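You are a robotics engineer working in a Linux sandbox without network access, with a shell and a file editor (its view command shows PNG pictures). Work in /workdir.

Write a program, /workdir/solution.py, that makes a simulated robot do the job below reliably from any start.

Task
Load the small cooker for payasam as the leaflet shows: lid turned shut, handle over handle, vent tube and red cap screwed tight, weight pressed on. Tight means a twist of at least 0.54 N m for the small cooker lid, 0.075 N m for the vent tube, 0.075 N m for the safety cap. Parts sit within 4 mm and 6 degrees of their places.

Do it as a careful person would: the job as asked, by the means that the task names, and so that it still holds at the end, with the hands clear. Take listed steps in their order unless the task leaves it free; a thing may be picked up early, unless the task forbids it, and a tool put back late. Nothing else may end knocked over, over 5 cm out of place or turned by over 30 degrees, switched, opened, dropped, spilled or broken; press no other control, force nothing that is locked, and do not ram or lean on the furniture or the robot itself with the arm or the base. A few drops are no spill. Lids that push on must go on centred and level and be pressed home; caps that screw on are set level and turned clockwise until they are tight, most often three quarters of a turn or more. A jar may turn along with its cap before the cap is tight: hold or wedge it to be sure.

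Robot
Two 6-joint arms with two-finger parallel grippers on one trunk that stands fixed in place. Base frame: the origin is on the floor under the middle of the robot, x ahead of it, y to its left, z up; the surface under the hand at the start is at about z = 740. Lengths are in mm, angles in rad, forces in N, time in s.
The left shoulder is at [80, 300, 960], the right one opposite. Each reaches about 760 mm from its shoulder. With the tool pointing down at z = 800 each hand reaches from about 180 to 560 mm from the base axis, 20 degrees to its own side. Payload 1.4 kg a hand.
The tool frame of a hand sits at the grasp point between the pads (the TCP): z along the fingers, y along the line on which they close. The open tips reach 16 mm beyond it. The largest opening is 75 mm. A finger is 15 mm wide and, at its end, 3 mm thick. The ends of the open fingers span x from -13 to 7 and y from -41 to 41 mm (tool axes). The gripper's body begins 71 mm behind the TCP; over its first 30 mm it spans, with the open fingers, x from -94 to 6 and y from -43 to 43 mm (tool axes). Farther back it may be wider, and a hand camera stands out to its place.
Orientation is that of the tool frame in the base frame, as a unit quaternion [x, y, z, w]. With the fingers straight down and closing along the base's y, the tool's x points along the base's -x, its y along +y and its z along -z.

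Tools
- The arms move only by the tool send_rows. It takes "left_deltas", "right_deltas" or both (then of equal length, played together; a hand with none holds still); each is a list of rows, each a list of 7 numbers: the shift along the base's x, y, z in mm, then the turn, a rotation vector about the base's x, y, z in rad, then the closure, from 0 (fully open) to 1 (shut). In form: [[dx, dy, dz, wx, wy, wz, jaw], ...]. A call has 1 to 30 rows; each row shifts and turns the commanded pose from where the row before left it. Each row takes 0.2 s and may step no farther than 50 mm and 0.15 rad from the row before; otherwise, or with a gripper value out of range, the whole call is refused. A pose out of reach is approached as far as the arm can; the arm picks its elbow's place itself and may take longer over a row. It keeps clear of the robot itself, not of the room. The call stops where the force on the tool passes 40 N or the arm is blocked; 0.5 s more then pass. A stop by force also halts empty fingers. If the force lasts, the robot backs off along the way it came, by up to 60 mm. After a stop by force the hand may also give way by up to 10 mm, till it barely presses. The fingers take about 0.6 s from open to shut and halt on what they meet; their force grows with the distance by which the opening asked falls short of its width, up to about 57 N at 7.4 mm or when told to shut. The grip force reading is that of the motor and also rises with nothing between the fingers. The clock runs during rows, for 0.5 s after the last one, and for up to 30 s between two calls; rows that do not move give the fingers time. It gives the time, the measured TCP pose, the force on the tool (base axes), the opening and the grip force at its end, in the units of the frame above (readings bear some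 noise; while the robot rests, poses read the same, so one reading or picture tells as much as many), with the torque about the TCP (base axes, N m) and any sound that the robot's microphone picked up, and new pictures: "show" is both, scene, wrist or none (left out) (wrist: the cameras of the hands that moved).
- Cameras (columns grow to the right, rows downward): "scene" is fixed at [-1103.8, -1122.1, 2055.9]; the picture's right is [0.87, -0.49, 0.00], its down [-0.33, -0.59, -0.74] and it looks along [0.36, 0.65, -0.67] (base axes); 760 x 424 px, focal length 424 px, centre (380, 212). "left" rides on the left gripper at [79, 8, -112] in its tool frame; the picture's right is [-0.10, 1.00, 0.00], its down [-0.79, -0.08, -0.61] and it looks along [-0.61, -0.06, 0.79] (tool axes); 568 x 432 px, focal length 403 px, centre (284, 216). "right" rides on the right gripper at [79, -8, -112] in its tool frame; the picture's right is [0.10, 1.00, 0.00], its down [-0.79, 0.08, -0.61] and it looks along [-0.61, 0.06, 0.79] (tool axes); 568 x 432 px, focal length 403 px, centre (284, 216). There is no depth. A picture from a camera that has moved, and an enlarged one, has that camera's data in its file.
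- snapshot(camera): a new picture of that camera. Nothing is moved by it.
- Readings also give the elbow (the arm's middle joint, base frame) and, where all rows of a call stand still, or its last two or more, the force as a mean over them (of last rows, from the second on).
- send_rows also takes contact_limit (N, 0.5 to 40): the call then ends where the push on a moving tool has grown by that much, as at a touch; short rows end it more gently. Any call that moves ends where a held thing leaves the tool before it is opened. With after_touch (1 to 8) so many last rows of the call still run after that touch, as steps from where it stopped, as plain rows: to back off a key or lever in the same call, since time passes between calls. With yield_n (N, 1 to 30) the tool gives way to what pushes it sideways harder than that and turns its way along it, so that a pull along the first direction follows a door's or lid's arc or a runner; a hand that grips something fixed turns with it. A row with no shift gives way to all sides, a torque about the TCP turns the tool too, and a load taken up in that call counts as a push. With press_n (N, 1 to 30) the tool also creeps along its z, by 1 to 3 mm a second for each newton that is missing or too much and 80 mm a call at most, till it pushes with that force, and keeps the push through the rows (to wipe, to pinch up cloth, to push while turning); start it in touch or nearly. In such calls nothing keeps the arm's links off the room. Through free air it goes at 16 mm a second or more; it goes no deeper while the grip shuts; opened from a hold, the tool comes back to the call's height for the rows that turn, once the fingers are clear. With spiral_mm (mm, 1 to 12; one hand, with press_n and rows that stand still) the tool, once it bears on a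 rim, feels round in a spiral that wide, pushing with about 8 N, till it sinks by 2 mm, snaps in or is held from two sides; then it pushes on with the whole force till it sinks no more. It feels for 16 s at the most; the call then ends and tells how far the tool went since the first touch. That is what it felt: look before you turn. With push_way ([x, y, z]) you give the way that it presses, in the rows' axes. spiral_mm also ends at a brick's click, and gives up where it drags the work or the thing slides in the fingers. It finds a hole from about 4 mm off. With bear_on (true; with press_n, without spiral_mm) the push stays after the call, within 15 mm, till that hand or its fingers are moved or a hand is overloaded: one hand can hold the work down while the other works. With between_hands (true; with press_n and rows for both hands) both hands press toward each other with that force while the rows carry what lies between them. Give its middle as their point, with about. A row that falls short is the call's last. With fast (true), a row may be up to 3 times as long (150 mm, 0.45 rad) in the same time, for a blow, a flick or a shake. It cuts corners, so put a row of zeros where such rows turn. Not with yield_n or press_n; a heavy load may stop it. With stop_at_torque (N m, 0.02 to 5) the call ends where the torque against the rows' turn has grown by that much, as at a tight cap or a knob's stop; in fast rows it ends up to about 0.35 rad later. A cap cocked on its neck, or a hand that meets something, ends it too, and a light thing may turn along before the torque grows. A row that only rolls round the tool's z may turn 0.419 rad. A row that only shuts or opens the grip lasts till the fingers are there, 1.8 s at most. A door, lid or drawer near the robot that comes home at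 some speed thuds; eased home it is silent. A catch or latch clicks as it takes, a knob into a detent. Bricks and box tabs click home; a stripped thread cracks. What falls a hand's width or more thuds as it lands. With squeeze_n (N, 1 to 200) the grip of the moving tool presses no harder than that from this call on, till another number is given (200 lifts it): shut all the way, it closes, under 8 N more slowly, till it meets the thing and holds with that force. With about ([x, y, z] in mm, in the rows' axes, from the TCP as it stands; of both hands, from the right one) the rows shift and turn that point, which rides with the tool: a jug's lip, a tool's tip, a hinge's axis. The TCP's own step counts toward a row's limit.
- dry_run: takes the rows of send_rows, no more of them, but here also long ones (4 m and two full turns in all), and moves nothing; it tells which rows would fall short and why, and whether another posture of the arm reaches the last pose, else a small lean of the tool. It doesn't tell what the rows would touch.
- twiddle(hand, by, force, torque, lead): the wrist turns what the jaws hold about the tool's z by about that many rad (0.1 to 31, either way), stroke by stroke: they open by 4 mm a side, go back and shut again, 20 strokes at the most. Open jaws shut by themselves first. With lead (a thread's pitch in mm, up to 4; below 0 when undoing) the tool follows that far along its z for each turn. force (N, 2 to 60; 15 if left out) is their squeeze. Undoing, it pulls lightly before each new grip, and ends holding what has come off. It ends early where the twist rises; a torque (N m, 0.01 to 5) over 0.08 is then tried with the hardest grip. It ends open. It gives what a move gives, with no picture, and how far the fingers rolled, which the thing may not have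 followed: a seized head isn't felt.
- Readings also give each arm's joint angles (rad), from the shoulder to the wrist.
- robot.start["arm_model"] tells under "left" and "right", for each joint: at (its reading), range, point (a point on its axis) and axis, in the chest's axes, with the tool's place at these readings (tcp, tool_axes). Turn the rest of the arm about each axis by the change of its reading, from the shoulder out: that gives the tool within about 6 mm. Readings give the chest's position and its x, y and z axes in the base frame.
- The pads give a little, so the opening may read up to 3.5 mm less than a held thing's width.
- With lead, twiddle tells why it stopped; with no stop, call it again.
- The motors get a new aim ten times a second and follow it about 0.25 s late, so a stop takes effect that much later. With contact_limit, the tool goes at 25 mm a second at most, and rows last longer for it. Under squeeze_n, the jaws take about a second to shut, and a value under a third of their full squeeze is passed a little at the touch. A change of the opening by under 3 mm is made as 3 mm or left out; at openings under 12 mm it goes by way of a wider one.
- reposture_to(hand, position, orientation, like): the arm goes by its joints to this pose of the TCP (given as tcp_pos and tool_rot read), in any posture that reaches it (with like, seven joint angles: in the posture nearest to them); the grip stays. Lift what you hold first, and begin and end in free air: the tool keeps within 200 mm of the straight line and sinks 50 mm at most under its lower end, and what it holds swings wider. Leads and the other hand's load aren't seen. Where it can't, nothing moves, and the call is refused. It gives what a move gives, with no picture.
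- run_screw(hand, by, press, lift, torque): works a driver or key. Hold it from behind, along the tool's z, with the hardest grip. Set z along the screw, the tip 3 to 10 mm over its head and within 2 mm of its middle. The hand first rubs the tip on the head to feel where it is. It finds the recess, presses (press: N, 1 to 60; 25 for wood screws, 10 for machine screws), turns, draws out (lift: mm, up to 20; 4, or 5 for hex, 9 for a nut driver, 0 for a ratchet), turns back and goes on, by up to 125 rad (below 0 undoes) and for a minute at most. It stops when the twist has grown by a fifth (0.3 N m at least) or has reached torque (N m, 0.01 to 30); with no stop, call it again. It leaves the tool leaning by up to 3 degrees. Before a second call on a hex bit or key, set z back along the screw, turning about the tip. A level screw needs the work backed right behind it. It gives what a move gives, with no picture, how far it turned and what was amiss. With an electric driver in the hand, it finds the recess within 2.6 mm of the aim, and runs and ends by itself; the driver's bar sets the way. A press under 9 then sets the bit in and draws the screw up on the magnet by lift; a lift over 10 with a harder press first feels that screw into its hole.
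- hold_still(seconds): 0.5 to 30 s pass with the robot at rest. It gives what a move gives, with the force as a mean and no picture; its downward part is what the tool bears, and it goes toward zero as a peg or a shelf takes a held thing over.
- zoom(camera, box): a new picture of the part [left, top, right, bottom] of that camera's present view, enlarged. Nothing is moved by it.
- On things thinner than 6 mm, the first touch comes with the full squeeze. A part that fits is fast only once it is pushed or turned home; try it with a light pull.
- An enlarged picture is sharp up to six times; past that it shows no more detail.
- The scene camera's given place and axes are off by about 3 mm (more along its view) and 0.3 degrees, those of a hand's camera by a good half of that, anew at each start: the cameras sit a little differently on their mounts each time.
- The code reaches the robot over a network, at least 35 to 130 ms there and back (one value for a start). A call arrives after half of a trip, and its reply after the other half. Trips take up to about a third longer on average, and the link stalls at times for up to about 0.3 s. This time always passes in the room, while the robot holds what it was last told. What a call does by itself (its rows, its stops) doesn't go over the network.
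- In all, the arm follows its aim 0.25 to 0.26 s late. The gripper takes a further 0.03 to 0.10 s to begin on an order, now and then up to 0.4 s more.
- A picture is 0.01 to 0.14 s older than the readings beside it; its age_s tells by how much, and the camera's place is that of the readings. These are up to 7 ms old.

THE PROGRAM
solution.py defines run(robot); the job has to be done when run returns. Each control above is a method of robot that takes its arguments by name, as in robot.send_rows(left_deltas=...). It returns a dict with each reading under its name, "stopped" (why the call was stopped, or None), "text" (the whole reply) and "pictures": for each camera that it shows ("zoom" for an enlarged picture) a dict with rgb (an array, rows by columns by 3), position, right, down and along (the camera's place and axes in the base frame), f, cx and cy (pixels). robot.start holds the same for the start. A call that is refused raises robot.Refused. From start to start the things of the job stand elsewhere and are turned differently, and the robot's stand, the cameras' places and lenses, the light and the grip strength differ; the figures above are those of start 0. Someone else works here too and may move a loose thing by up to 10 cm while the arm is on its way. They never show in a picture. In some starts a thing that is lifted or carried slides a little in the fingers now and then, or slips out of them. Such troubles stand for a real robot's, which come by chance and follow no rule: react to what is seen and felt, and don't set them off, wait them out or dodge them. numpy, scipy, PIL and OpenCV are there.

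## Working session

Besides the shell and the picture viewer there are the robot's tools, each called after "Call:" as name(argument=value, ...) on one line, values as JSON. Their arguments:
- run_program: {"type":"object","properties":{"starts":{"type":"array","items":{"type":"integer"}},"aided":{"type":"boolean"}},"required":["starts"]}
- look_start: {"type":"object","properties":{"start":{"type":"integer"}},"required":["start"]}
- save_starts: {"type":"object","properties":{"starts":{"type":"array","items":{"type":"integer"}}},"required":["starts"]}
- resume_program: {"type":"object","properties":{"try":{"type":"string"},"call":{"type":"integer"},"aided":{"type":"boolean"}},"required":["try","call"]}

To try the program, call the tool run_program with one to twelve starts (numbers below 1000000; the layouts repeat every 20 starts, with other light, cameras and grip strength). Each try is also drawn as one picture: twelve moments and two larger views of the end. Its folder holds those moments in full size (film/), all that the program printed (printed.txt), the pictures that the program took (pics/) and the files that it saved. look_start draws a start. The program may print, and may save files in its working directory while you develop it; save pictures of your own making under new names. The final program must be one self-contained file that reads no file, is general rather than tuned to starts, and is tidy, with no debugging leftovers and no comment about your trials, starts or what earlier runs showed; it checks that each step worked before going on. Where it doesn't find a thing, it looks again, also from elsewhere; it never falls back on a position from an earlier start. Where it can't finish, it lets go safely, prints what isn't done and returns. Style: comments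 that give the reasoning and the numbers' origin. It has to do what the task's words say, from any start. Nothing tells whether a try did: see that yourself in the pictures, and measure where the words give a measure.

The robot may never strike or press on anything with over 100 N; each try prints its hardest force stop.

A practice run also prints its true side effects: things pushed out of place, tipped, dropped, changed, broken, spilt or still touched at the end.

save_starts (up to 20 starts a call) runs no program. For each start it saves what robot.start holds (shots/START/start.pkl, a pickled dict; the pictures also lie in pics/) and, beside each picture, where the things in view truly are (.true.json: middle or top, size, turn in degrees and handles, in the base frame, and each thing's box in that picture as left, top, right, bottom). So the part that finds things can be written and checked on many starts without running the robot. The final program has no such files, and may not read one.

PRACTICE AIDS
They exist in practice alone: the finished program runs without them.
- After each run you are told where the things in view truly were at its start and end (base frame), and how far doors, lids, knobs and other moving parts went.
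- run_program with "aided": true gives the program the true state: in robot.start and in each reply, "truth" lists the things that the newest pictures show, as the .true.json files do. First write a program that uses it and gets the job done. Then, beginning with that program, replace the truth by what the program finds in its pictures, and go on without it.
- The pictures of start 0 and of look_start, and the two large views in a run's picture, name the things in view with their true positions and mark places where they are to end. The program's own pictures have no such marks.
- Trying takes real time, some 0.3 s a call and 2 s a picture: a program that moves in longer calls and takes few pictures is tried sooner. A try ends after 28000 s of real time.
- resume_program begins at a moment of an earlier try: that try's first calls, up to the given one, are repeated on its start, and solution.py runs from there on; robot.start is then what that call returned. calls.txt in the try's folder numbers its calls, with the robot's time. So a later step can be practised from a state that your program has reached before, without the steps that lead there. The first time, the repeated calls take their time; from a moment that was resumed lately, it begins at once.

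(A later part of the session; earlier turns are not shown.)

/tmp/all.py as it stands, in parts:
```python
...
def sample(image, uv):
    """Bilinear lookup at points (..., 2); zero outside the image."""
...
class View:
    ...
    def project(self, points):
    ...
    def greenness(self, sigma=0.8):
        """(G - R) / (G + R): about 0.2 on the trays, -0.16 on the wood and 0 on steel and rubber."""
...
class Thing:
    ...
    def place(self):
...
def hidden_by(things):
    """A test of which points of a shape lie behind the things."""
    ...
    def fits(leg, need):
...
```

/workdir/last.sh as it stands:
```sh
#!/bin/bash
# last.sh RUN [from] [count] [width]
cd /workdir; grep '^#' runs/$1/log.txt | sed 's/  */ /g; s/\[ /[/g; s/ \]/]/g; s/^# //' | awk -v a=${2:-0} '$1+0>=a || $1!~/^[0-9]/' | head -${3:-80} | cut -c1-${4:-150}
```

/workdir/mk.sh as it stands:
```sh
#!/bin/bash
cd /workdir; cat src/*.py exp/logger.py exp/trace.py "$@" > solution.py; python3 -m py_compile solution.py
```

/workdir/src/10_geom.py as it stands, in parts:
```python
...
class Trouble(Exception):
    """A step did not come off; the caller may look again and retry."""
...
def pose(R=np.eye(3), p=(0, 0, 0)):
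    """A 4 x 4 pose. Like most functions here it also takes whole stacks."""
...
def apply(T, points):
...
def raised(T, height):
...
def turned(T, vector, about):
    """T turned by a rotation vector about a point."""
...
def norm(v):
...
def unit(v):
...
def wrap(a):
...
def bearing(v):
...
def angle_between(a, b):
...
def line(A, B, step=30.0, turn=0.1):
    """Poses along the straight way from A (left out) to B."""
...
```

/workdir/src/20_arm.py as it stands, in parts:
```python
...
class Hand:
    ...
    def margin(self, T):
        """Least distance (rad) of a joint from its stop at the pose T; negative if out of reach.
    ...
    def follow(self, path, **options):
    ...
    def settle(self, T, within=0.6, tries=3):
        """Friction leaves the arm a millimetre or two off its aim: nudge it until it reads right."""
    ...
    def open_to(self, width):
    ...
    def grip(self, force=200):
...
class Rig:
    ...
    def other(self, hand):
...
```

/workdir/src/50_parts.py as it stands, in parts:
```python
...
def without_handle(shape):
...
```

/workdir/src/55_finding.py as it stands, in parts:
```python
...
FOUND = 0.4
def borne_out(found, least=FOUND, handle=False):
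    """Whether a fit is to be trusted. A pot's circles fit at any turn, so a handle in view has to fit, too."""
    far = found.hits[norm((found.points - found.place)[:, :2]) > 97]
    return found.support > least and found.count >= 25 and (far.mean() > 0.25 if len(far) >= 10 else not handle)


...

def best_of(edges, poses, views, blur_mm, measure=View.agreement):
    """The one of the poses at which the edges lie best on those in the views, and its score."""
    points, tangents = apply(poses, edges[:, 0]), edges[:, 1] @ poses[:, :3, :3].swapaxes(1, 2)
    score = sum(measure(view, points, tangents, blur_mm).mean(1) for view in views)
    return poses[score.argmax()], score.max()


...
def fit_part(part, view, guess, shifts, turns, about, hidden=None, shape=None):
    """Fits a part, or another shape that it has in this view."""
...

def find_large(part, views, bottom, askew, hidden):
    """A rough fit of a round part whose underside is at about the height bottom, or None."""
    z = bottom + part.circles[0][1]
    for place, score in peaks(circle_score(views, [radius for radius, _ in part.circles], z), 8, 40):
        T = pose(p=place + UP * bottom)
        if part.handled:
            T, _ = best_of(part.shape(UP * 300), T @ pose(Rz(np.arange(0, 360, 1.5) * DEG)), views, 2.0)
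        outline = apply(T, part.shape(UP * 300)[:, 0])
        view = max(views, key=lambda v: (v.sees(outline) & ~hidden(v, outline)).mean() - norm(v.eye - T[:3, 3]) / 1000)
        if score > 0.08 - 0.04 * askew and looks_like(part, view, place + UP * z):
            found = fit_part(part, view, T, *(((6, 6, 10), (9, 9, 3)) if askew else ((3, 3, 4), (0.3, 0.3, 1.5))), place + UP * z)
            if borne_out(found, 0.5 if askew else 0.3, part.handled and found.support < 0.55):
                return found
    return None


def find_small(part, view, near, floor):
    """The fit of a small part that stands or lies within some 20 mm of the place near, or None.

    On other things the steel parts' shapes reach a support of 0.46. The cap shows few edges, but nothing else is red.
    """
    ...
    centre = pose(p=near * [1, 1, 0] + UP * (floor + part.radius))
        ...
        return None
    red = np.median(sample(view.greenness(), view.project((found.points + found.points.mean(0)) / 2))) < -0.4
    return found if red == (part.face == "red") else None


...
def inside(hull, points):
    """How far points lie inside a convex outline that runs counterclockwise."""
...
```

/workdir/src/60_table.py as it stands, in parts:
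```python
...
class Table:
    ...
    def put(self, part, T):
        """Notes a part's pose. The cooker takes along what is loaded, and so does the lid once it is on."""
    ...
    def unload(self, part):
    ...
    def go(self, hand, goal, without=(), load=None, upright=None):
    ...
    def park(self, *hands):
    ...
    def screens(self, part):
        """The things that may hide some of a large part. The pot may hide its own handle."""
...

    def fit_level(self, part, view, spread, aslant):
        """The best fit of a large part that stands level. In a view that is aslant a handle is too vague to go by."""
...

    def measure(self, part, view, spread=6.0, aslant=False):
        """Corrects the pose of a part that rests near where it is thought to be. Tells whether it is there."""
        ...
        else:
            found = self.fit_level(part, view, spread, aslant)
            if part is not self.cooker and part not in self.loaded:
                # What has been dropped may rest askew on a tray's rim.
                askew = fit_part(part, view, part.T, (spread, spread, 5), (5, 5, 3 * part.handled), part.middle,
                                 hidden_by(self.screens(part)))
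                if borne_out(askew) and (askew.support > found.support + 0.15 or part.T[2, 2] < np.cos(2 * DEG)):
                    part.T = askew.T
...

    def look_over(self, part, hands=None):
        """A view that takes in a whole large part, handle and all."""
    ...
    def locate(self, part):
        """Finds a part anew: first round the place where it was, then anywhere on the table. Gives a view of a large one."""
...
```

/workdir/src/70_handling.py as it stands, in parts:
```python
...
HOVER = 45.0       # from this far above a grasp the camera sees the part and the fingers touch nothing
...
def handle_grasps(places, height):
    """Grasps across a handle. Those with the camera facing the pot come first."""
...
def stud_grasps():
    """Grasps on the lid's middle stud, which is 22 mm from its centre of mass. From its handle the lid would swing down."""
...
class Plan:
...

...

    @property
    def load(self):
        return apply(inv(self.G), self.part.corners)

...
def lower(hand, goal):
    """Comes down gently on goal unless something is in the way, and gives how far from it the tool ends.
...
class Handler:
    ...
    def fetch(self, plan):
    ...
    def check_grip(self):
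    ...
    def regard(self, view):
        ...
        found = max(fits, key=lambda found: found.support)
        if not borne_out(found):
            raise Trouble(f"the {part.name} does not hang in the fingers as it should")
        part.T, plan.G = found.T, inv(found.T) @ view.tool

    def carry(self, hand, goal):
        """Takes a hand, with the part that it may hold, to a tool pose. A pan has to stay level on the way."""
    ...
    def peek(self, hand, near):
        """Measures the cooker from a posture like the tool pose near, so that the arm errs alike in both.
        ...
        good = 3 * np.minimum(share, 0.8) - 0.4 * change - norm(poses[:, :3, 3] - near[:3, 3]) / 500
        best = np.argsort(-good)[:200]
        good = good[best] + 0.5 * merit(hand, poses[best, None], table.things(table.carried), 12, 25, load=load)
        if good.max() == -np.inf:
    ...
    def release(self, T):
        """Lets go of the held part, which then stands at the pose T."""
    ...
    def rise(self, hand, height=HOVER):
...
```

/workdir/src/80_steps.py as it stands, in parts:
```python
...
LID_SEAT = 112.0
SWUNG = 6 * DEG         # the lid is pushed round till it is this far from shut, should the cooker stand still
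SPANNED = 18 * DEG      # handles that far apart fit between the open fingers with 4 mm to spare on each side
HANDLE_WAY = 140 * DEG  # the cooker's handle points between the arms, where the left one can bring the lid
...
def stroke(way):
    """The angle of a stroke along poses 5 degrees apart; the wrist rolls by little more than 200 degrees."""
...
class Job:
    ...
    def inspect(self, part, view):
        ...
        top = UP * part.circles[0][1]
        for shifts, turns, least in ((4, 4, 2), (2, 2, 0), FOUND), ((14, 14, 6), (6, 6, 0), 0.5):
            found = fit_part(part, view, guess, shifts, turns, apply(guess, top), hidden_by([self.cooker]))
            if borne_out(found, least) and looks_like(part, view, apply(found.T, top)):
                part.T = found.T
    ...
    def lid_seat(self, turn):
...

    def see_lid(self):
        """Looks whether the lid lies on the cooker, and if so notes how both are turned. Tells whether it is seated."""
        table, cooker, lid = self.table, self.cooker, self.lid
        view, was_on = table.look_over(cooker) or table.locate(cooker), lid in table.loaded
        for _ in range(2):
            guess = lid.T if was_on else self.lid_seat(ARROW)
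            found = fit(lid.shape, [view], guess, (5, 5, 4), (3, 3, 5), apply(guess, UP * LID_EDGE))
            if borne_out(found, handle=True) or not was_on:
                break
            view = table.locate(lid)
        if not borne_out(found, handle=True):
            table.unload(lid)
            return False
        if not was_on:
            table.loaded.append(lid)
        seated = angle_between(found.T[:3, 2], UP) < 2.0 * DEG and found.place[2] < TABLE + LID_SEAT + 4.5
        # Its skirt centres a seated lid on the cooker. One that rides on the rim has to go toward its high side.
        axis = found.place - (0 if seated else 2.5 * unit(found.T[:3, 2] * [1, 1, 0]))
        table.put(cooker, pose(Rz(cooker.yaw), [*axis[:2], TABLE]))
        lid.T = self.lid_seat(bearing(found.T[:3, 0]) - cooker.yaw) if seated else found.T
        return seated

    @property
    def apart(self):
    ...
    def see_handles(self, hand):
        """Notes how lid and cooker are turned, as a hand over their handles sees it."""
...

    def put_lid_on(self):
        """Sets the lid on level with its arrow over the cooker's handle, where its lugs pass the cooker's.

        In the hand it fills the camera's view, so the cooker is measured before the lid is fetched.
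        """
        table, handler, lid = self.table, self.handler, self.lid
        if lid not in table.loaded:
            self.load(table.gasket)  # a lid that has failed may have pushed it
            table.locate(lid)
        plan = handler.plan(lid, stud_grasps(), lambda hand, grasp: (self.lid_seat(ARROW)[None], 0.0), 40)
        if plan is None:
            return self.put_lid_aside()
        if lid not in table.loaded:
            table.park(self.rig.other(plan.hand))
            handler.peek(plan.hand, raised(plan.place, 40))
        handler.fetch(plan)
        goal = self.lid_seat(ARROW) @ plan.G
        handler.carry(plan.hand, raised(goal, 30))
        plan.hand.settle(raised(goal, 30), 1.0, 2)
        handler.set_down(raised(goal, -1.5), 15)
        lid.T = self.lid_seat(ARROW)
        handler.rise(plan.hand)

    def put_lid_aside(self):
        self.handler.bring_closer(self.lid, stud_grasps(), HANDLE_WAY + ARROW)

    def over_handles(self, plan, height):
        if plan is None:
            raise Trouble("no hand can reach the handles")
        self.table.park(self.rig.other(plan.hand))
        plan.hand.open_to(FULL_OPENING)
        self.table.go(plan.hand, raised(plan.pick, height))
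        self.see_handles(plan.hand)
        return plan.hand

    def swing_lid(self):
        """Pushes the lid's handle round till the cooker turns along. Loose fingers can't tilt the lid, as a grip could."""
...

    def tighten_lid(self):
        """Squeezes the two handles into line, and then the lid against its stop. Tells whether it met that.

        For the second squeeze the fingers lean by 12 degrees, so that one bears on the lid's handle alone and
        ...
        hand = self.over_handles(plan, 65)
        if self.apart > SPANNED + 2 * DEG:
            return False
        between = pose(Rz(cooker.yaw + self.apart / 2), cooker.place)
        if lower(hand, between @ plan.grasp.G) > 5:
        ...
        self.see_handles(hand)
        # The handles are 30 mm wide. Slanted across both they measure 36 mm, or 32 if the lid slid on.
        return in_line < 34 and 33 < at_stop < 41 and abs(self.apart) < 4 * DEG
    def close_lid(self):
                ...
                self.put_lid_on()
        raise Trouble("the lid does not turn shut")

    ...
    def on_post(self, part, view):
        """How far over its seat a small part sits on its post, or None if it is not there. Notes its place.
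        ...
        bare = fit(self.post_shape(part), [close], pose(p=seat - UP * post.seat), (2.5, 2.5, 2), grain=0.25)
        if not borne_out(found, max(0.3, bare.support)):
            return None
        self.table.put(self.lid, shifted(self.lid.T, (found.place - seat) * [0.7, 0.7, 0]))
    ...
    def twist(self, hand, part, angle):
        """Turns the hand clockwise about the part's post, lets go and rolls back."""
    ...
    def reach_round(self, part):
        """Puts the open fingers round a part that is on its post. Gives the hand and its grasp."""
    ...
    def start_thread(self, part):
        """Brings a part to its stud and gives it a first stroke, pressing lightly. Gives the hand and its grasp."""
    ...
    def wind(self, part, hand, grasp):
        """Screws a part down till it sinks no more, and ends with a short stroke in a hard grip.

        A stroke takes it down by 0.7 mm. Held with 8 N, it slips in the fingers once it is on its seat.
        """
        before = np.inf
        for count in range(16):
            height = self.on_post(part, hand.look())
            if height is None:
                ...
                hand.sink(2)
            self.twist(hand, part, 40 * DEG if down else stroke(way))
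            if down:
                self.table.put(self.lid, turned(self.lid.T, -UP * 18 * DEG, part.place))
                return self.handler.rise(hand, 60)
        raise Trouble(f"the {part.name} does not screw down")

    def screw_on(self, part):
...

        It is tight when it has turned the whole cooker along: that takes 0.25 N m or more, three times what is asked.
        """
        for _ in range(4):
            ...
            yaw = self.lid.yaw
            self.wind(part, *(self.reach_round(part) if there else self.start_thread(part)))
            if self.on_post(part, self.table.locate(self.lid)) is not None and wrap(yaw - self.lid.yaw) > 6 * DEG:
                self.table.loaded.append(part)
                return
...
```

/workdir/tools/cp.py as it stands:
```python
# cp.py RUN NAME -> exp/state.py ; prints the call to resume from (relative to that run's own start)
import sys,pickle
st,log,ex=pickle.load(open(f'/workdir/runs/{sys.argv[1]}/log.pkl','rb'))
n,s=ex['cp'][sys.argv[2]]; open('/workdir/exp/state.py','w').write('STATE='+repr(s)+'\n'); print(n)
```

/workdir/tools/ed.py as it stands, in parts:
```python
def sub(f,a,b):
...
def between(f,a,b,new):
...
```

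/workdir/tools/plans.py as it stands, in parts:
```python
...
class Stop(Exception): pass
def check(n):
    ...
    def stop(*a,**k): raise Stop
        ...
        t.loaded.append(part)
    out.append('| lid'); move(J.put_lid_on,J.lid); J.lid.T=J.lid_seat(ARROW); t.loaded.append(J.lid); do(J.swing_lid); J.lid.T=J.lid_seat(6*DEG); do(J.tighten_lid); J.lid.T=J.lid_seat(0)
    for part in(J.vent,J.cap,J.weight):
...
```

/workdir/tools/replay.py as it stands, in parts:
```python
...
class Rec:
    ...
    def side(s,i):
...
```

View /workdir/pics/a.png

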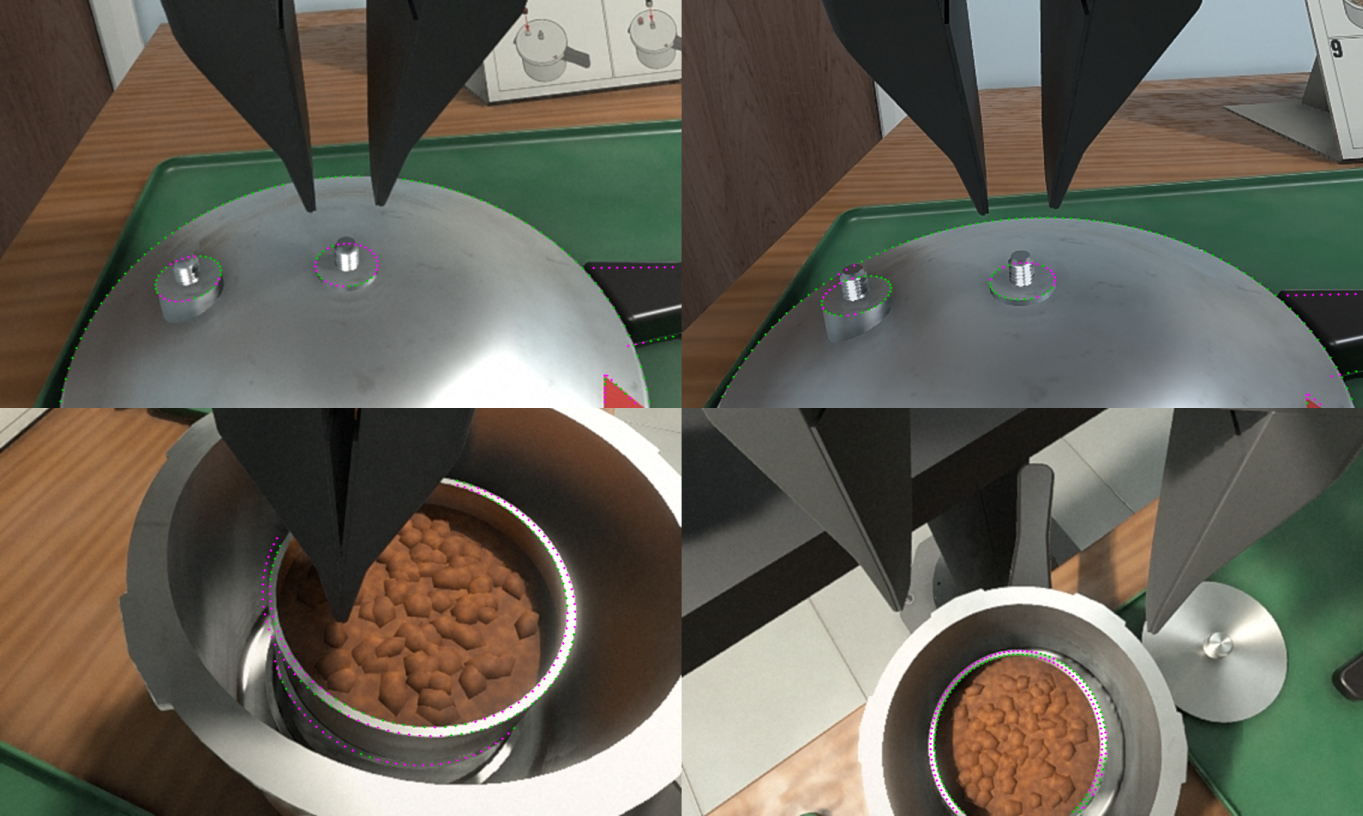

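```bash
cd /workdir && python3 - <<'E'
import sys; sys.path.insert(0,'tools')
from ed import *
F='src/55_finding.py'
sub(F,'(far.mean() > 0.25 if len(far) >= 10 else not handle)','(far.mean() > 0.25 if len(far) >= (10 if handle else 24) else not handle)')
sub(F,'''    red = np.median(sample(view.greenness(), view.project((found.points + found.points.mean(0)) / 2))) < -0.4
    return found if red == (part.face == "red") else None
''','''    return found if is_red(view, found) == (part.face == "red") else None
''')
sub(F,'''def best_of(edges''','''def is_red(view, found):
    """Whether the inside of a fitted shape is as red as only the cap is."""
    return found.count > 0 and np.median(sample(view.greenness(), view.project((found.points + found.points.mean(0)) / 2))) < -0.4


def best_of(edges''')
F='src/60_table.py'
sub(F,'''        if not borne_out(found):
            return False
        # The part's height''','''        if not borne_out(found, 0.22 if part.small else FOUND):  # the hand's shadow dims a small part's edges
            return False
        # The part's height''')
F='src/70_handling.py'
sub(F,'''        best = np.argsort(-good)[:200]
''','''        if self.held:  # should the part slip, it is to fall well within the table's edge
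            good -= np.clip(2 - inside(table.top, (poses @ inv(self.held.G))[:, :3, 3]) / 45, 0, 3)
        best = np.argsort(-good)[:200]
''')
F='src/80_steps.py'
between(F,'        for shifts, turns, least in ((4, 4, 2)','            if borne_out(found, least) and looks_like','''        near, far = (fit_part(part, view, guess, shifts, turns, apply(guess, top), hidden_by([self.cooker]))
                     for shifts, turns in (((4, 4, 2), (2, 2, 0)), ((14, 14, 6), (6, 6, 0))))
        # Glare can widen a pan's rim till only one of its edges fits. The food's colour vouches for it then.
        for found, least in (near, FOUND), (far, 0.5), (near, 0.27 if part.face in ("yellow", "brown") else FOUND):
''')
sub(F,'''            if not borne_out(found):
                raise Trouble(f"the {part.name} is not where it was")
            start =''','''            if not borne_out(found, 0.27):
                raise Trouble(f"the {part.name} is not where it was")
            start =''')
between(F,'    def see_lid(self):','    @property\n    def apart','''    def see_lid(self):
        """Finds the lid, and notes how it is turned if it lies on the cooker. Tells whether it is seated there."""
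        table, cooker, lid = self.table, self.cooker, self.lid

        def on_cooker(view):
            found = fit(lid.shape, [view], lid.T, (5, 5, 4), (3, 3, 5), apply(lid.T, UP * LID_EDGE))
            return borne_out(found, handle=True) and found.place[2] > TABLE + LID_SEAT - 6 and found

        view = lid in table.loaded and table.look_over(lid)
        table.unload(lid)
        found = (view and on_cooker(view)) or on_cooker(table.locate(lid))
        if not found:
            return False
        seated = angle_between(found.T[:3, 2], UP) < 2.0 * DEG and found.place[2] < TABLE + LID_SEAT + 4.5
        # Its skirt centres a seated lid on the cooker. One that rides on the rim has to go toward its high side.
        axis = found.place - (0 if seated else 2.5 * unit(found.T[:3, 2] * [1, 1, 0]))
        if seated or norm((axis - cooker.place)[:2]) < 10:
            table.put(cooker, pose(Rz(cooker.yaw), [*axis[:2], TABLE]))
        table.loaded.append(lid)
        lid.T = self.lid_seat(bearing(found.T[:3, 0]) - cooker.yaw) if seated else found.T
        return seated

''')
between(F,'    def put_lid_on(self):','    def put_lid_aside','''    def put_lid_on(self):
        """Sets the lid on level with its arrow over the cooker's handle, and turns it as far as the stud lets.

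        Its lugs catch only if it is turned before it is let go. In the hand it fills the
        camera's view, so the cooker is measured before the lid is fetched.
        """
        table, handler, lid = self.table, self.handler, self.lid
        if lid not in table.loaded:
            self.load(table.gasket)  # a lid that has failed may have pushed it

        def seat(hand, grasp):
            return self.lid_seat(ARROW)[None], 0.5 * (hand.margin(self.lid_seat(ARROW - CAUGHT) @ grasp.G) < 0.02)

        plan = handler.plan(lid, stud_grasps(), seat, 40)
        if plan is None:
            return self.put_lid_aside()
        hand = plan.hand
        if lid not in table.loaded:
            table.park(self.rig.other(hand))
            handler.peek(hand, raised(plan.place, 40))
        handler.fetch(plan)
        goal = self.lid_seat(ARROW) @ plan.G
        handler.carry(hand, raised(goal, 30))
        hand.settle(raised(goal, 30), 1.0, 2)
        if lower(hand, raised(goal, -2.5)) > 15:
            raise Trouble("the lid met something on its way down")
        way = np.array([turned(hand.tool, -UP * angle, self.cooker.place) for angle in np.linspace(0, CAUGHT, 9)])
        hand.follow(way[np.minimum.accumulate(hand.margin(way)) > 0], stop_at_torque=0.45)
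        handler.check_grip()
        handler.release(self.lid_seat(bearing((hand.tool @ inv(plan.G))[:3, 0]) - self.cooker.yaw))
        table.loaded.append(lid)
        handler.rise(hand)

''')
between(F,'    def swing_lid(self):','    def tighten_lid','''    def swing_lid(self, turn):
        """Pushes the lid's handle round till it is that far from shut, unless the cooker turns along.

        Loose fingers can't tilt the lid, as a grip could.
        """
        lid = self.lid
        plan = self.handler.plan(lid, handle_grasps((140, 160), 13), lambda hand, grasp: (self.lid_seat(turn)[None], 0.0))
        hand = self.over_handles(plan, HOVER)
        hand.open_to(plan.grasp.opening)
        if lower(hand, lid.T @ plan.grasp.G) > 4:
            raise Trouble("the fingers don't get round the lid's handle")
        hand.open_to(34)
        hand.follow(line(lid.T, self.lid_seat(turn), turn=0.025) @ plan.grasp.G)
        lid.T = self.lid_seat(turn)
        hand.open_to(FULL_OPENING)
        self.handler.rise(hand)
        self.see_handles(hand)

''')
sub(F,'''    def tighten_lid(self):
        """Squeezes the two handles into line, and then the lid against its stop. Tells whether it met that.
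''','''    def tighten_lid(self):
        """Squeezes the two handles into line, and then the lid against its stop. Gives the fingers' opening there.
''')
sub(F,'''        if self.apart > SPANNED + 2 * DEG:
            return False
''','''        if self.apart > SPANNED + 2 * DEG:
            return np.inf
''')
between(F,"        # The handles are 30 mm wide. Slanted","        raise Trouble(\"the lid does not turn shut\")",'''        return at_stop if in_line < 34 else np.inf

    def close_lid(self):
        # The handles are 30 mm wide. Slanted across both they measure about 37 mm, or under 34 if the lid slides on.
        least = 34.0
        for count in range(14):
            if not self.see_lid():
                shifted_in_vain = self.lid in self.table.loaded and count % 4 == 3
                self.put_lid_aside() if shifted_in_vain else self.put_lid_on()
            elif self.apart > SPANNED:
                self.swing_lid(ARROW - CAUGHT - 4 * DEG)
            elif (opening := self.tighten_lid()) < least:
                self.swing_lid(ARROW + 3 * DEG)
                if self.apart > SPANNED:  # it had not caught, and is set on anew
                    self.put_lid_on()
                else:                     # it is tight enough to drag the cooker along
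                    least = 0
            elif opening < 41 and abs(self.apart) < 4 * DEG:
                return
''')
sub(F,'''SWUNG = 6 * DEG         # the lid is pushed round till it is this far from shut, should the cooker stand still
''','''CAUGHT = 20 * DEG       # the lid turns that far before its stud slips in the fingers
''')
sub(F,'''        if not borne_out(found, max(0.3, bare.support)):
            return None''','''        if not (is_red(close, found) if part.face == "red" else borne_out(found, max(0.3, bare.support))):
            return None''')
sub(F,'''        """Screws a part down till it sinks no more, and ends with a short stroke in a hard grip.

        A stroke takes it down by 0.7 mm. Held with 8 N, it slips in the fingers once it is on its seat.
        """
        before = np.inf
''','''        """Screws a part down till it sinks no more, and ends with a short stroke in a hard grip.

        A stroke takes it down by 0.7 mm. Held with 8 N, it slips in the fingers once it is on its seat.
        Gives by how much the last stroke's twist passed that of the one before, which has the wrist's friction in it, too.
        """
        before, twists = np.inf, []
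''')
sub(F,'''            self.twist(hand, part, 40 * DEG if down else stroke(way))
            if down:
                self.table.put(self.lid, turned(self.lid.T, -UP * 18 * DEG, part.place))
                return self.handler.rise(hand, 60)
''','''            twists.append(self.twist(hand, part, 40 * DEG if down else stroke(way)))
            if down:
                self.table.put(self.lid, turned(self.lid.T, -UP * 12 * DEG, part.place))
                self.handler.rise(hand, 60)
                return twists[-1] - twists[-2]
''')
sub(F,'''        It is tight when it has turned the whole cooker along: that takes 0.25 N m or more, three times what is asked.
''','''        It is tight when the twist has grown by twice what is asked, or has turned the whole cooker along, which takes more.
''')
sub(F,'''            self.wind(part, *(self.reach_round(part) if there else self.start_thread(part)))
            if self.on_post(part, self.table.locate(self.lid)) is not None and wrap(yaw - self.lid.yaw) > 6 * DEG:
''','''            twist = self.wind(part, *(self.reach_round(part) if there else self.start_thread(part)))
            if self.on_post(part, self.table.locate(self.lid)) is not None and (twist > 0.15 or wrap(yaw - self.lid.yaw) > 6 * DEG):
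''')
E
cat tools/ed.py; grep -n "def inside" -A6 src/*.py; sed -i 's/do(J.swing_lid)/do(J.swing_lid,6*DEG)/' tools/plans.py; python3 tools/plans.py 1 14; cat exp/trace.py | cut -c1-220 | head -60
```

```text
def sub(f,a,b):
    f='/workdir/'+f; s=open(f).read(); assert s.count(a)==1,(f,a,s.count(a)); open(f,'w').write(s.replace(a,b))
def between(f,a,b,new):
    f='/workdir/'+f; s=open(f).read(); i=s.index(a); j=s.index(b,i) if b else len(s); open(f,'w').write(s[:i]+new+s[j:])
src/55_finding.py:198:def inside(hull, points):
src/55_finding.py-199-    """How far points lie inside a convex outline that runs counterclockwise."""
src/55_finding.py-200-    along = unit(np.roll(hull, -1, 0) - hull)
src/55_finding.py-201-    away = points[..., None, :2] - hull
src/55_finding.py-202-    return (along[:, 0] * away[..., 1] - along[:, 1] * away[..., 0]).min(-1)
src/55_finding.py-203-
src/55_finding.py-204-
1 [ 413. -150.] r1.1 r2.4 r2.2 r3.0 r1.5 | lid l1.6 r3.0 r-0.8 | v[235, 235, 215] r-0.1 r2.3 | r[235, 235, 210] r2.2 | w[235, 235, 205] r2.1 r2.5
14 missing:vent tube [432.  -3.] l1.9 r2.4 r2.2 l2.9 r1.5 | lid l2.0 l3.0 l-1.3 | v[0, 0, 160] | r[0, 0, 140] r0.8 | w[0, 0, 140] r1.9 r2.3


import traceback, inspect as _inspect
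TN={'cooker':'small cooker','grid':'cooker grid','dal pan':'dal pan','jaggery pan':'jaggery pan','pan cover':'pan cover','gasket':'rubber gasket','lid':'small cooker lid','vent tube':'vent tube','red cap':'safety cap','w
DEV={}
def tplace(name):
    t=DEV['R'].truth.get(TN[name])
    if t is None: return None
    c=np.array(t['centre'],float)
    return c-{'cooker':42.7,'lid':48}.get(name,0)*heading(t['yaw']*DEG)-UP*(t['size'][2]/2 if name not in('vent tube','red cap','weight') else 0)
def say(*a): DEV['R'].say(len(DEV['R'].log),*a)
def tell(name,rel=True):
    p=tplace(name)
    if p is None: return ''
    t=DEV['R'].truth[TN[name]]; c=tplace('cooker')
    return f"TRUE{p-(c if rel and name!='cooker' else 0)} y{t['yaw']:.0f} t{t['tilt']}"
def wrapf(owner,name,after):
    f=owner[name] if isinstance(owner,dict) else getattr(owner,name)
    def g(*a,**k):
        r=f(*a,**k); after(r,*a,**k); return r
    if isinstance(owner,dict): owner[name]=g
    else: setattr(owner,name,g)
def who(shape):
    return next((p.name for p in DEV['J'].table.parts if shape in(p.shape,p.slim)),{'holes':'grid'}.get(shape.__qualname__.split('.')[0],shape.__name__))
def after_fit(r,shape,views,guess,*a,**k):
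    caller=_inspect.stack()[2].function
    k=2
    while caller in('g','<lambda>','<genexpr>','fit_part','<dictcomp>','<listcomp>'): k+=1; caller=_inspect.stack()[k].function
    if caller in('find_large','calibrate_mount','find_small') or r.support<.3 and 'covered' in str(shape): return
    n=who(shape); e=''
    if n in TN and tplace(n) is not None:
        p=next(p for p in DEV['J'].table.parts if p.name==n); e=f"err{(apply(r.T,UP*p.height/2) if p.small else r.place)-tplace(n)}"
    say(' fit',caller,n,views[0].hand.side[0],f's{r.support:.2f} n{r.count} d{r.place-guess[:3,3]} tilt{angle_between(r.T[:3,2],UP)/DEG:.1f}',e)
    DEV['fits'].append((len(DEV['R'].log),n,r.T,guess,views[0].camera,r.support))
wrapf(globals(),'fit',after_fit)
wrapf(globals(),'fit_holes',lambda r,v,g,*a:after_fit(r,holes,[v],g))
def holes(): pass
wrapf(globals(),'find_small',lambda r,part,*a:say(' small',part.name,*((f's{r.support:.2f} n{r.count} tilt{angle_between(r.T[:3,2],UP)/DEG:.0f}','err',None if tplace(part.name) is None else apply(r.T,UP*part.height/2)-tp
wrapf(globals(),'find_large',lambda r,part,*a:say(' large',part.name,r and f's{r.support:.2f} err{None if tplace(part.name) is None else r.place-tplace(part.name)}'))
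wrapf(globals(),'calibrate',lambda r,*a:say('calib',round(r[1],2)))
wrapf(globals(),'lower',lambda r,h,*a:say(' lower',round(r,1),h.force))
wrapf(Hand,'grip',lambda r,h,*a:say(' grip',r,h.force))
wrapf(Handler,'plan',lambda r,s,part,*a,**k:say('plan',part.name,r and f'{r.hand.side} {r.good:.2f} pick{r.pick[:3,3].round()} z{r.pick[:3,2]} place{r.place[:3,3].round()} z{r.place[:3,2]} w{r.grasp.width}'))
wrapf(Job,'inspect',lambda r,s,part,*a:say('inspect',part.name,r,*((part.place-s.cooker.place,tell(part.name)) if r else ())))
_Tinit=Trouble.__init__
def _ti(s,*a): _Tinit(s,*a); say('TROUBLE',*a)
Trouble.__init__=_ti
_Jinit=Job.__init__
def _ji(s,robot): _Jinit(s,robot); DEV['J']=s
Job.__init__=_ji
def state_of(J):
    t=J.table
    return dict(cal=[(h.offsets,h.stand,h.mount,h.drift,h.jaw) for h in J.rig.hands],T=[p.T for p in t.parts],loaded=[p.name for p in t.loaded],trays=t.trays,top=t.top,
        leaflet=t.leaflet and (t.leaflet.solids[0].low,t.leaflet.solids[0].high,t.leaflet.T))
def checkpoint(name):
    DEV['cp'][name]=(len(DEV['R'].log),pickle.dumps(state_of(DEV['J']))); say('CHECKPOINT',name)
def begin(R):
    J=Job(R); t=J.table
    if 'STATE' not in globals():
        attempt(J,t.survey); checkpoint('survey'); return J
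```

```bash
cd /workdir && python3 tools/cp.py 046_start54 gasket && ./mk.sh exp/state.py exp/land.py exp/m3.py; sed -n 60,80p exp/trace.py | cut -c1-200
```

```text
282
        attempt(J,t.survey); checkpoint('survey'); return J
    s=pickle.loads(STATE)
    for h,c in zip(J.rig.hands,s['cal']): h.offsets,h.stand,h.mount,h.drift,h.jaw=c; h.look()
    for p,T in zip(t.parts,s['T']): p.T=T
    t.loaded=[p for n in s['loaded'] for p in t.parts if p.name==n]; t.trays=s['trays']; t.top=s['top']
    t.furniture=[Thing("tray", TRAY_SOLIDS, pose(Rz(yaw), (x, y, TABLE))) for x, y, yaw in t.trays]
    if s['leaflet']: t.leaflet=Thing('leaflet',[Box(*np.array(s['leaflet'][:2]).T)],s['leaflet'][2])
    return J
def traced(main):
    def run(robot):
        R=DEV['R']=Logged(robot); DEV['fits']=[]; DEV['cp']={}
        try: main(R)
        except Exception as e:
            R.say('CRASH',traceback.format_exc().replace('\n','\n# ')); print('CRASH',repr(e)[:150])
        J=DEV['J']; R.save(dict(fits=DEV['fits'],cp=DEV['cp'],cal=[[h.offsets,h.stand,h.mount] for h in J.rig.hands]))
    return run
wrapf(Job,'nudge',lambda r,s,p,w,l:say('nudged',p.name,w[:2],f'lag{l:.1f}',tell(p.name)))
```

Call:
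resume_program(try="046_start54", call=282, aided=true)

```text
start 54: the program ran to its end; ended at 2452 s after 941 calls; force stops 0; side effects: none; picture: runs/049_start54/film.png
truly, at the start (base frame, mm): small cooker middle [539.0, 12.0, 801.0], turned -180.0 degrees; cooker grid middle [622.0, 205.0, 753.0], turned 92.0 degrees; dal pan middle [460.0, -165.0, 762.0], turned 90.0 degrees; jaggery pan middle [610.0, -165.0, 762.0], turned 90.0 degrees; pan cover middle [462.0, 199.0, 757.0], turned 92.0 degrees; rubber gasket middle [535.0, -405.0, 749.0], turned 90.0 degrees; small cooker lid middle [533.0, 399.0, 769.0], turned -88.0 degrees; safety cap middle [414.0, -367.0, 751.0], turned 132.0 degrees; whistle weight middle [419.0, -289.0, 756.0], turned -3.0 degrees; green tray middle [535.0, -305.0, 746.0], turned -90.0 degrees; green tray middle [536.0, 342.0, 746.0], turned -88.0 degrees
truly, at the end (base frame, mm): small cooker middle [389.0, 25.0, 801.0], turned 145.0 degrees; small cooker lid middle [385.0, 29.0, 877.0], turned 143.0 degrees; vent tube middle [424.0, 0.0, 909.0], turned 64.0 degrees; safety cap middle [466.0, -31.0, 901.0], turned -145.0 degrees; whistle weight middle [424.0, 0.0, 929.0], turned -78.0 degrees; green tray middle [536.0, 342.0, 746.0], turned -88.0 degrees; green tray middle [535.0, -305.0, 746.0], turned -90.0 degrees
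Trouble: the cooker is nowhere to be seen.
Trouble: the cooker is nowhere to be seen.
Trouble: the vent tube is not where it was.
```

```bash
cd /workdir && ./last.sh 049_start54 0 3000 160 | grep -E "TROUBLE|plan|CHECK|see_lid [TF]|tighten|grip 3|40 M|cooker|covered|body|see_handles lid" | grep -v on_post | head -70
```

```text
7 fit on_cooker lid l s0.80 n180 d[-0.01 0.04 -0.07] tilt0.8 err[2.12 -0.6 -0.07]
7 see_lid False apart131.0 TRUE[107.68 447.26 4.] y-88 t0 TRUE[423.65 -0.29 740.] y142 t0
12 fit fit_level cooker r s0.37 n109 d[0.99 -0.41 -0.69] tilt0.0 err[5.29 0.35 -0.69]
12 fit fit_level covered_shape r s0.65 n153 d[0.87 -0.63 -1.24] tilt0.0 
12 plan lid left 1.99 pick[529. 445. 803.] z[0.39 0.12 -0.91] place[428. 4. 911.] z[0.05 -0.4 -0.91] w7.8
15 fit fit_level body l s0.71 n47 d[-5.61 -14.98 -4.13] tilt0.0 
15 fit fit_level body l s0.70 n251 d[-3.04 -1.81 -0.24] tilt0.0 
47 fit on_cooker lid r s0.71 n170 d[2.24 1.43 7.42] tilt9.5 err[5.03 4.79 2.42]
47 see_lid False apart29.9 TRUE[-3.24 -18.22 117.] y171 t10 TRUE[423.65 -0.29 740.] y142 t0
47 plan lid right 2.04 pick[423. -27. 917.] z[0.08 0.54 -0.83] place[425. -15. 911.] z[0.06 0.4 -0.91] w7.8
73 fit on_cooker lid r s0.53 n131 d[-0.91 1.61 7.45] tilt7.6 err[4.37 4.19 2.45]
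80 fit on_cooker lid l s0.72 n183 d[0. -0.01 -0.] tilt7.7 err[2.73 4.92 0.52]
80 see_lid False apart30.6 TRUE[-1.24 -14.22 117.] y171 t8 TRUE[423.65 -0.29 740.] y142 t0
80 plan lid right 2.04 pick[423. -22. 915.] z[0.08 0.52 -0.85] place[425. -11. 911.] z[0.07 0.4 -0.91] w7.8
111 fit on_cooker lid l s0.59 n140 d[-1.48 2.95 4.94] tilt4.0 err[3.1 3.3 -0.06]
114 fit on_cooker lid l s0.60 n142 d[-0.05 0.04 0.04] tilt4.0 err[3.24 3.8 -0.15]
114 see_lid False apart11.5 TRUE[0.62 -8.05 117.] y170 t4 TRUE[423.65 -0.29 740.] y142 t0
117 fit fit_level cooker l s0.17 n42 d[-6.77 -1.28 6.95] tilt0.0 err[-1.57 -8.97 6.95]
117 fit fit_level cooker l s0.16 n43 d[1.19 2.27 0.51] tilt0.0 err[-0.38 -6.7 7.46]
117 large cooker s0.34 err[241.74 18.2 -0.95]
121 fit fit_level cooker r s0.15 n36 d[2.6 -4.2 -1.] tilt0.0 err[244.34 14. -1.]
121 fit fit_level cooker r s0.27 n42 d[-0.25 0.09 -0.62] tilt0.0 err[244.09 14.09 -1.62]
121 large cooker None
159 large cooker None
159 TROUBLE the cooker is nowhere to be seen
162 fit on_cooker lid l s0.59 n136 d[-0.06 0.07 0.09] tilt3.8 err[1.95 2.66 0.31]
162 see_lid False apart-74.2 TRUE[0.62 -8.05 117.] y170 t4 TRUE[423.65 -0.29 740.] y142 t0
165 fit fit_level cooker l s0.18 n55 d[8.83 5.42 3.41] tilt0.0 err[250.57 23.62 3.41]
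165 large cooker None
203 large cooker None
203 TROUBLE the cooker is nowhere to be seen
258 fit on_cooker lid l s0.70 n161 d[0.07 -0. -0.11] tilt4.0 err[2.87 3.86 0.34]
258 see_lid False apart-62.1 TRUE[0.62 -8.05 117.] y170 t4 TRUE[423.65 -0.29 740.] y142 t0
258 plan lid None
258 plan lid left 1.14 pick[424. -5. 916.] z[0.24 -0.27 -0.93] place[498. 343. 803.] z[0.23 -0.33 -0.91] w7.8
286 fit on_cooker lid l s0.79 n167 d[0.09 -0.15 0.96] tilt1.0 err[1.98 0.11 -2.04]
286 see_lid False apart-62.6 TRUE[72.62 340.95 7.] y170 t1 TRUE[423.65 -0.29 740.] y142 t0
290 fit fit_level cooker l s0.21 n34 d[-0.59 -6.32 -6.49] tilt0.0 err[240.65 10.2 -6.49]
290 fit fit_level cooker l s0.34 n52 d[-0.56 0. -1.36] tilt0.0 err[240.1 10.21 -7.85]
290 large cooker s0.32 err[393.92 285.24 12.33]
293 fit fit_level cooker l s0.17 n37 d[1.48 19.12 -3.21] tilt0.0 err[395.4 304.36 -3.21]
293 fit fit_level cooker l s0.14 n30 d[-1.12 0.75 -0.95] tilt0.0 err[394.27 305.11 -4.16]
293 large cooker None
331 large cooker s0.49 err[2.17 -1.24 -0.33]
334 fit fit_level cooker l s0.56 n70 d[12.57 -1.62 -6.12] tilt0.0 err[14.73 -2.85 -6.12]
334 fit fit_level covered_shape l s0.64 n122 d[1.34 2.49 -1.37] tilt0.0 
334 fit fit_level covered_shape l s0.63 n120 d[-0. -0.05 -0.03] tilt0.0 
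334 plan lid left 1.99 pick[498. 345. 803.] z[0.03 -0.41 -0.91] place[427. 5. 911.] z[0.03 -0.41 -0.91] w7.8
336 fit fit_level body l s0.46 n17 d[-0.97 -5.8 0.46] tilt0.0 
336 fit fit_level body l s0.68 n266 d[1.07 -1.39 0.29] tilt0.0 
362 fit on_cooker lid l s0.56 n128 d[-1.51 0.66 0.98] tilt0.1 err[1.81 1.27 0.98]
365 fit on_cooker lid l s0.69 n159 d[0.02 -0.01 0.21] tilt0.0 err[2.58 2.29 0.21]
365 see_lid True apart23.7 TRUE[0.25 -0.75 112.] y163 t0 TRUE[424.65 -0.29 740.] y142 t0
365 plan lid left 3.00 pick[293. 42. 876.] z[0. 0. -1.] place[312. 81. 876.] z[0. 0. -1.] w30.0
368 see_handles lid163.9 apart21.3 TRUE[0.25 -0.75 112.] y163 t0 TRUE[424.65 -0.29 740.] y142 t0
379 see_handles lid153.5 apart11.7 TRUE[-0.42 0.08 112.] y153 t0 TRUE[425.18 0.13 740.] y141 t0
382 fit on_cooker lid l s0.73 n167 d[-1.04 -2.91 -1.86] tilt0.2 err[1.87 0.27 -1.86]
382 see_lid True apart10.4 TRUE[-0.42 0.08 112.] y153 t0 TRUE[425.18 0.13 740.] y141 t0
382 plan handles left -1.27 pick[329. 64. 844.] z[0.42 -0.27 -0.87] place[328. 63. 844.] z[0.32 -0.42 -0.85] w30
385 see_handles lid153.0 apart11.2 TRUE[-0.42 0.08 112.] y153 t0 TRUE[425.18 0.13 740.] y141 t0
390 grip 30.7 [-0.3 1.7 0.6]
394 grip 35.5 [0.6 -0.7 -0.6]
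399 see_handles lid143.9 apart0.0 TRUE[0.86 0.28 112.] y144 t0 TRUE[423.98 -2.49 740.] y145 t0
399 tighten 35.5
399 CHECKPOINT lid
408 plan vent tube None
408 plan vent tube right 0.80 pick[417. -191. 766.] z[-0.37 0.1 -0.92] place[414. -190. 764.] z[0.74 0. -0.68] w20
408 plan vent tube right -0.29 pick[417. -191. 766.] z[-0.24 -0.29 -0.93] place[414. -190. 764.] z[0.74 0. -0.68] w20
408 plan vent tube None
408 plan vent tube left 1.23 pick[417. -190. 762.] z[0.5 -0.5 -0.71] place[381. 101. 763.] z[-0.21 -0.37 -0.91] w20
```

```bash
cd /workdir && python3 - <<'E'
import sys; sys.path.insert(0,'tools')
from ed import *
F='src/55_finding.py'
sub(F,'''def find_large(part''','''def fit_turned(shape, view, guess, shifts, turns, about, hidden=None):
    """Fits a shape with a handle. Its circles fit at any turn, so the turn is then sought on its own."""
    found = fit(shape, [view], guess, shifts, turns, about, hidden)
    T, _ = best_of(shape(apply(inv(found.T), view.eye)), found.T @ pose(Rz(np.arange(-45, 46) * DEG)), [view], 1.0)
    if norm(gap(T, found.T)[1]) < 1.5 * DEG:
        return found
    return max(found, fit(shape, [view], T, (1.5, 1.5, 2), np.minimum(turns, 1), about, hidden), key=lambda found: found.support)


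def find_large(part''')
F='src/60_table.py'
between(F,'    def fit_level(self','    def measure(self','''    def fit_large(self, part, view, shifts, tilt, aslant):
        """The best fit of a large part that may lean by tilt. In a view that is aslant a handle is too vague to go by."""
        hidden, fits = hidden_by(self.screens(part)), []
        for shape in [part.shape, self.covered_shape] if part is self.cooker and self.cover in self.loaded else [part.shape]:
            if part.handled and not aslant:
                fits.append(fit_turned(shape, view, part.T, shifts, (tilt, tilt, 3), part.middle, hidden))
            else:
                fits.append(fit_part(part, view, part.T, shifts, (tilt, tilt, 0), part.middle, hidden, without_handle(shape)))
        return max(fits, key=lambda found: found.support * found.count)  # a shape that is mostly hidden may fit by chance

''')
sub(F,'found = self.fit_level(part, view, spread, aslant)','found = self.fit_large(part, view, (spread, spread, 3), 0, aslant)')
sub(F,'''                askew = fit_part(part, view, part.T, (spread, spread, 5), (5, 5, 3 * part.handled), part.middle,
                                 hidden_by(self.screens(part)))
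''','''                askew = self.fit_large(part, view, (spread, spread, 5), 5, aslant)
''')
F='src/80_steps.py'
sub(F,'found = fit(lid.shape, [view], lid.T, (5, 5, 4), (3, 3, 5), apply(lid.T, UP * LID_EDGE))','found = fit_turned(lid.shape, view, lid.T, (5, 5, 4), (3, 3, 3), lid.middle)')
between(F,'        seated = angle_between(found.T[:3, 2], UP) < 2.0','        table.loaded.append(lid)\n        lid.T = self.lid_seat(bearing','''        tilt = angle_between(found.T[:3, 2], UP) / DEG
        seated = tilt < 2.0 and found.place[2] < TABLE + LID_SEAT + 4.5
        # Its skirt centres a seated lid on the cooker. One that rides on the rim has to go toward its high side,
        # the farther the more it leans: 4 degrees go with 3 to 8 mm, 10 with 18.
        axis = found.place - (0 if seated else max(2.5, 2.2 * tilt - 5) * unit(found.T[:3, 2] * [1, 1, 0]))
        table.put(cooker, pose(Rz(cooker.yaw), [*axis[:2], TABLE]))
''')
sub('exp/trace.py',"'fit_part','<dictcomp>'","'fit_part','fit_turned','<dictcomp>'")
E
grep -n "fit_level" -r tools/*.py exp/*.py src | cut -c1-100; ./last.sh 049_start54 400 3000 160 | grep -E "TROUBLE|plan|CHECK|40 M|measure vent" | grep -v None | head -40
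```

```text
408 plan vent tube right 0.80 pick[417. -191. 766.] z[-0.37 0.1 -0.92] place[414. -190. 764.] z[0.74 0. -0.68] w20
408 plan vent tube right -0.29 pick[417. -191. 766.] z[-0.24 -0.29 -0.93] place[414. -190. 764.] z[0.74 0. -0.68] w20
408 plan vent tube left 1.23 pick[417. -190. 762.] z[0.5 -0.5 -0.71] place[381. 101. 763.] z[-0.21 -0.37 -0.91] w20
408 plan vent tube left 1.61 pick[418. -189. 762.] z[0.66 -0.24 -0.71] place[381. 101. 763.] z[-0.21 -0.37 -0.91] w20
408 plan vent tube right 1.54 pick[418. -191. 762.] z[0.66 0.24 -0.71] place[420. -191. 767.] z[0. 0.42 -0.91] w20
408 plan vent tube right 1.54 pick[419. -192. 762.] z[0.35 0.61 -0.71] place[420. -191. 767.] z[0. 0.42 -0.91] w20
408 plan vent tube right 1.33 pick[421. -194. 764.] z[-0.12 0.7 -0.71] place[423. -194. 768.] z[-0.33 0.39 -0.86] w20
408 plan vent tube right 1.14 pick[420. -190. 767.] z[-0.38 0.32 -0.87] place[411. -190. 765.] z[0.72 0. -0.69] w20
408 plan vent tube right 0.11 pick[729. -241. 759.] z[0.77 -0.02 -0.64] place[422. -189. 769.] z[-0.15 -0.09 -0.98] w32.0
412 fit measure vent tube r s0.36 n69 d[0.51 -2.18 3.94] tilt88.8 err[8.87 1.65 4.27]
412 fit measure vent tube r s0.19 n44 d[-8.75 -2.84 3.89] tilt90.1 err[1.99 0.82 3.88]
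417 fit measure vent tube r s0.19 n38 d[-0.28 -1.87 0.66] tilt86.8 err[7.34 -0.3 1.23]
417 fit measure vent tube r s0.18 n34 d[-2.25 -1.94 1.68] tilt86.9 err[5.27 -0.37 2.23]
417 TROUBLE the vent tube is not where it was
481 plan vent tube right 0.79 pick[417. -181. 766.] z[-0.37 0.1 -0.92] place[414. -180. 764.] z[0.74 0. -0.68] w20
481 plan vent tube right 1.28 pick[417. -180. 762.] z[0.5 -0.5 -0.71] place[421. -183. 766.] z[-0.09 0.51 -0.86] w20
481 plan vent tube right 1.65 pick[418. -179. 762.] z[0.66 -0.24 -0.71] place[421. -183. 766.] z[-0.09 0.51 -0.86] w20
481 plan vent tube right 1.65 pick[418. -181. 762.] z[0.66 0.24 -0.71] place[421. -183. 766.] z[-0.09 0.51 -0.86] w20
481 plan vent tube right 1.65 pick[419. -182. 762.] z[0.35 0.61 -0.71] place[421. -183. 766.] z[-0.09 0.51 -0.86] w20
481 plan vent tube right 1.42 pick[420. -182. 762.] z[-0.12 0.7 -0.71] place[421. -183. 766.] z[-0.09 0.51 -0.86] w20
481 plan vent tube right 1.15 pick[420. -180. 767.] z[-0.38 0.32 -0.87] place[411. -180. 765.] z[0.72 0. -0.69] w20
481 plan vent tube right -0.41 pick[731. -239. 759.] z[0.77 -0.02 -0.64] place[420. -180. 769.] z[0. 0. -1.] w32.0
485 fit measure vent tube r s0.27 n63 d[-2.94 -3.63 6.41] tilt89.6 err[5.92 1.86 6.52]
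485 fit measure vent tube r s0.19 n35 d[-11.09 -4.18 5.33] tilt88.2 err[0.54 1.36 5.82]
489 fit measure vent tube r s0.49 n119 d[-2.39 -2.64 4.93] tilt89.4 err[5.12 -0.69 5.02]
489 fit measure vent tube r s0.31 n71 d[-2.93 -2.54 5.13] tilt89.6 err[4.53 -0.59 5.17]
507 plan vent tube right 1.26 pick[417. -181. 762.] z[0.5 -0.51 -0.7] place[421. -183. 766.] z[-0.09 0.51 -0.86] w20
511 fit measure vent tube r s0.81 n207 d[-0.75 2.68 -0.23] tilt90.1 err[4.97 4.31 -0.13]
511 fit measure vent tube r s0.35 n80 d[-3.23 5.82 3.79] tilt92.6 err[2.12 7.2 3.2]
514 fit measure vent tube r s0.76 n190 d[0.19 0.16 0.09] tilt89.9 err[5.16 4.47 0.1]
514 fit measure vent tube r s0.33 n76 d[-3.79 1.04 2.09] tilt91.2 err[2.02 5.8 1.73]
533 plan vent tube right 0.94 pick[413. -180. 763.] z[0.5 0. -0.87] place[428. -7. 912.] z[-0.08 0.49 -0.87] w20
538 fit measure vent tube r s0.70 n169 d[-0.09 -0.02 -0.09] tilt0.0 err[4.98 2.23 -0.09]
543 fit measure vent tube r s0.71 n172 d[0.49 0.12 0.03] tilt0.0 err[5.48 2.35 0.03]
565 twist vent tube 140 M 0.04 TRUE[1.02 -0.51 172.] y-75 t0
602 twist vent tube 40 M 0.0 TRUE[1.02 -0.51 170.] y13 t0
638 twist vent tube 140 M 0.01 TRUE[1.02 -0.51 169.] y95 t0
645 twist vent tube 140 M 0.08 TRUE[1.02 -0.51 169.] y72 t0
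654 twist vent tube 40 M 0.19 TRUE[0.02 -0.51 169.] y64 t0
688 twist vent tube 40 M 0.15 TRUE[0.02 -0.51 169.] y64 t0
```

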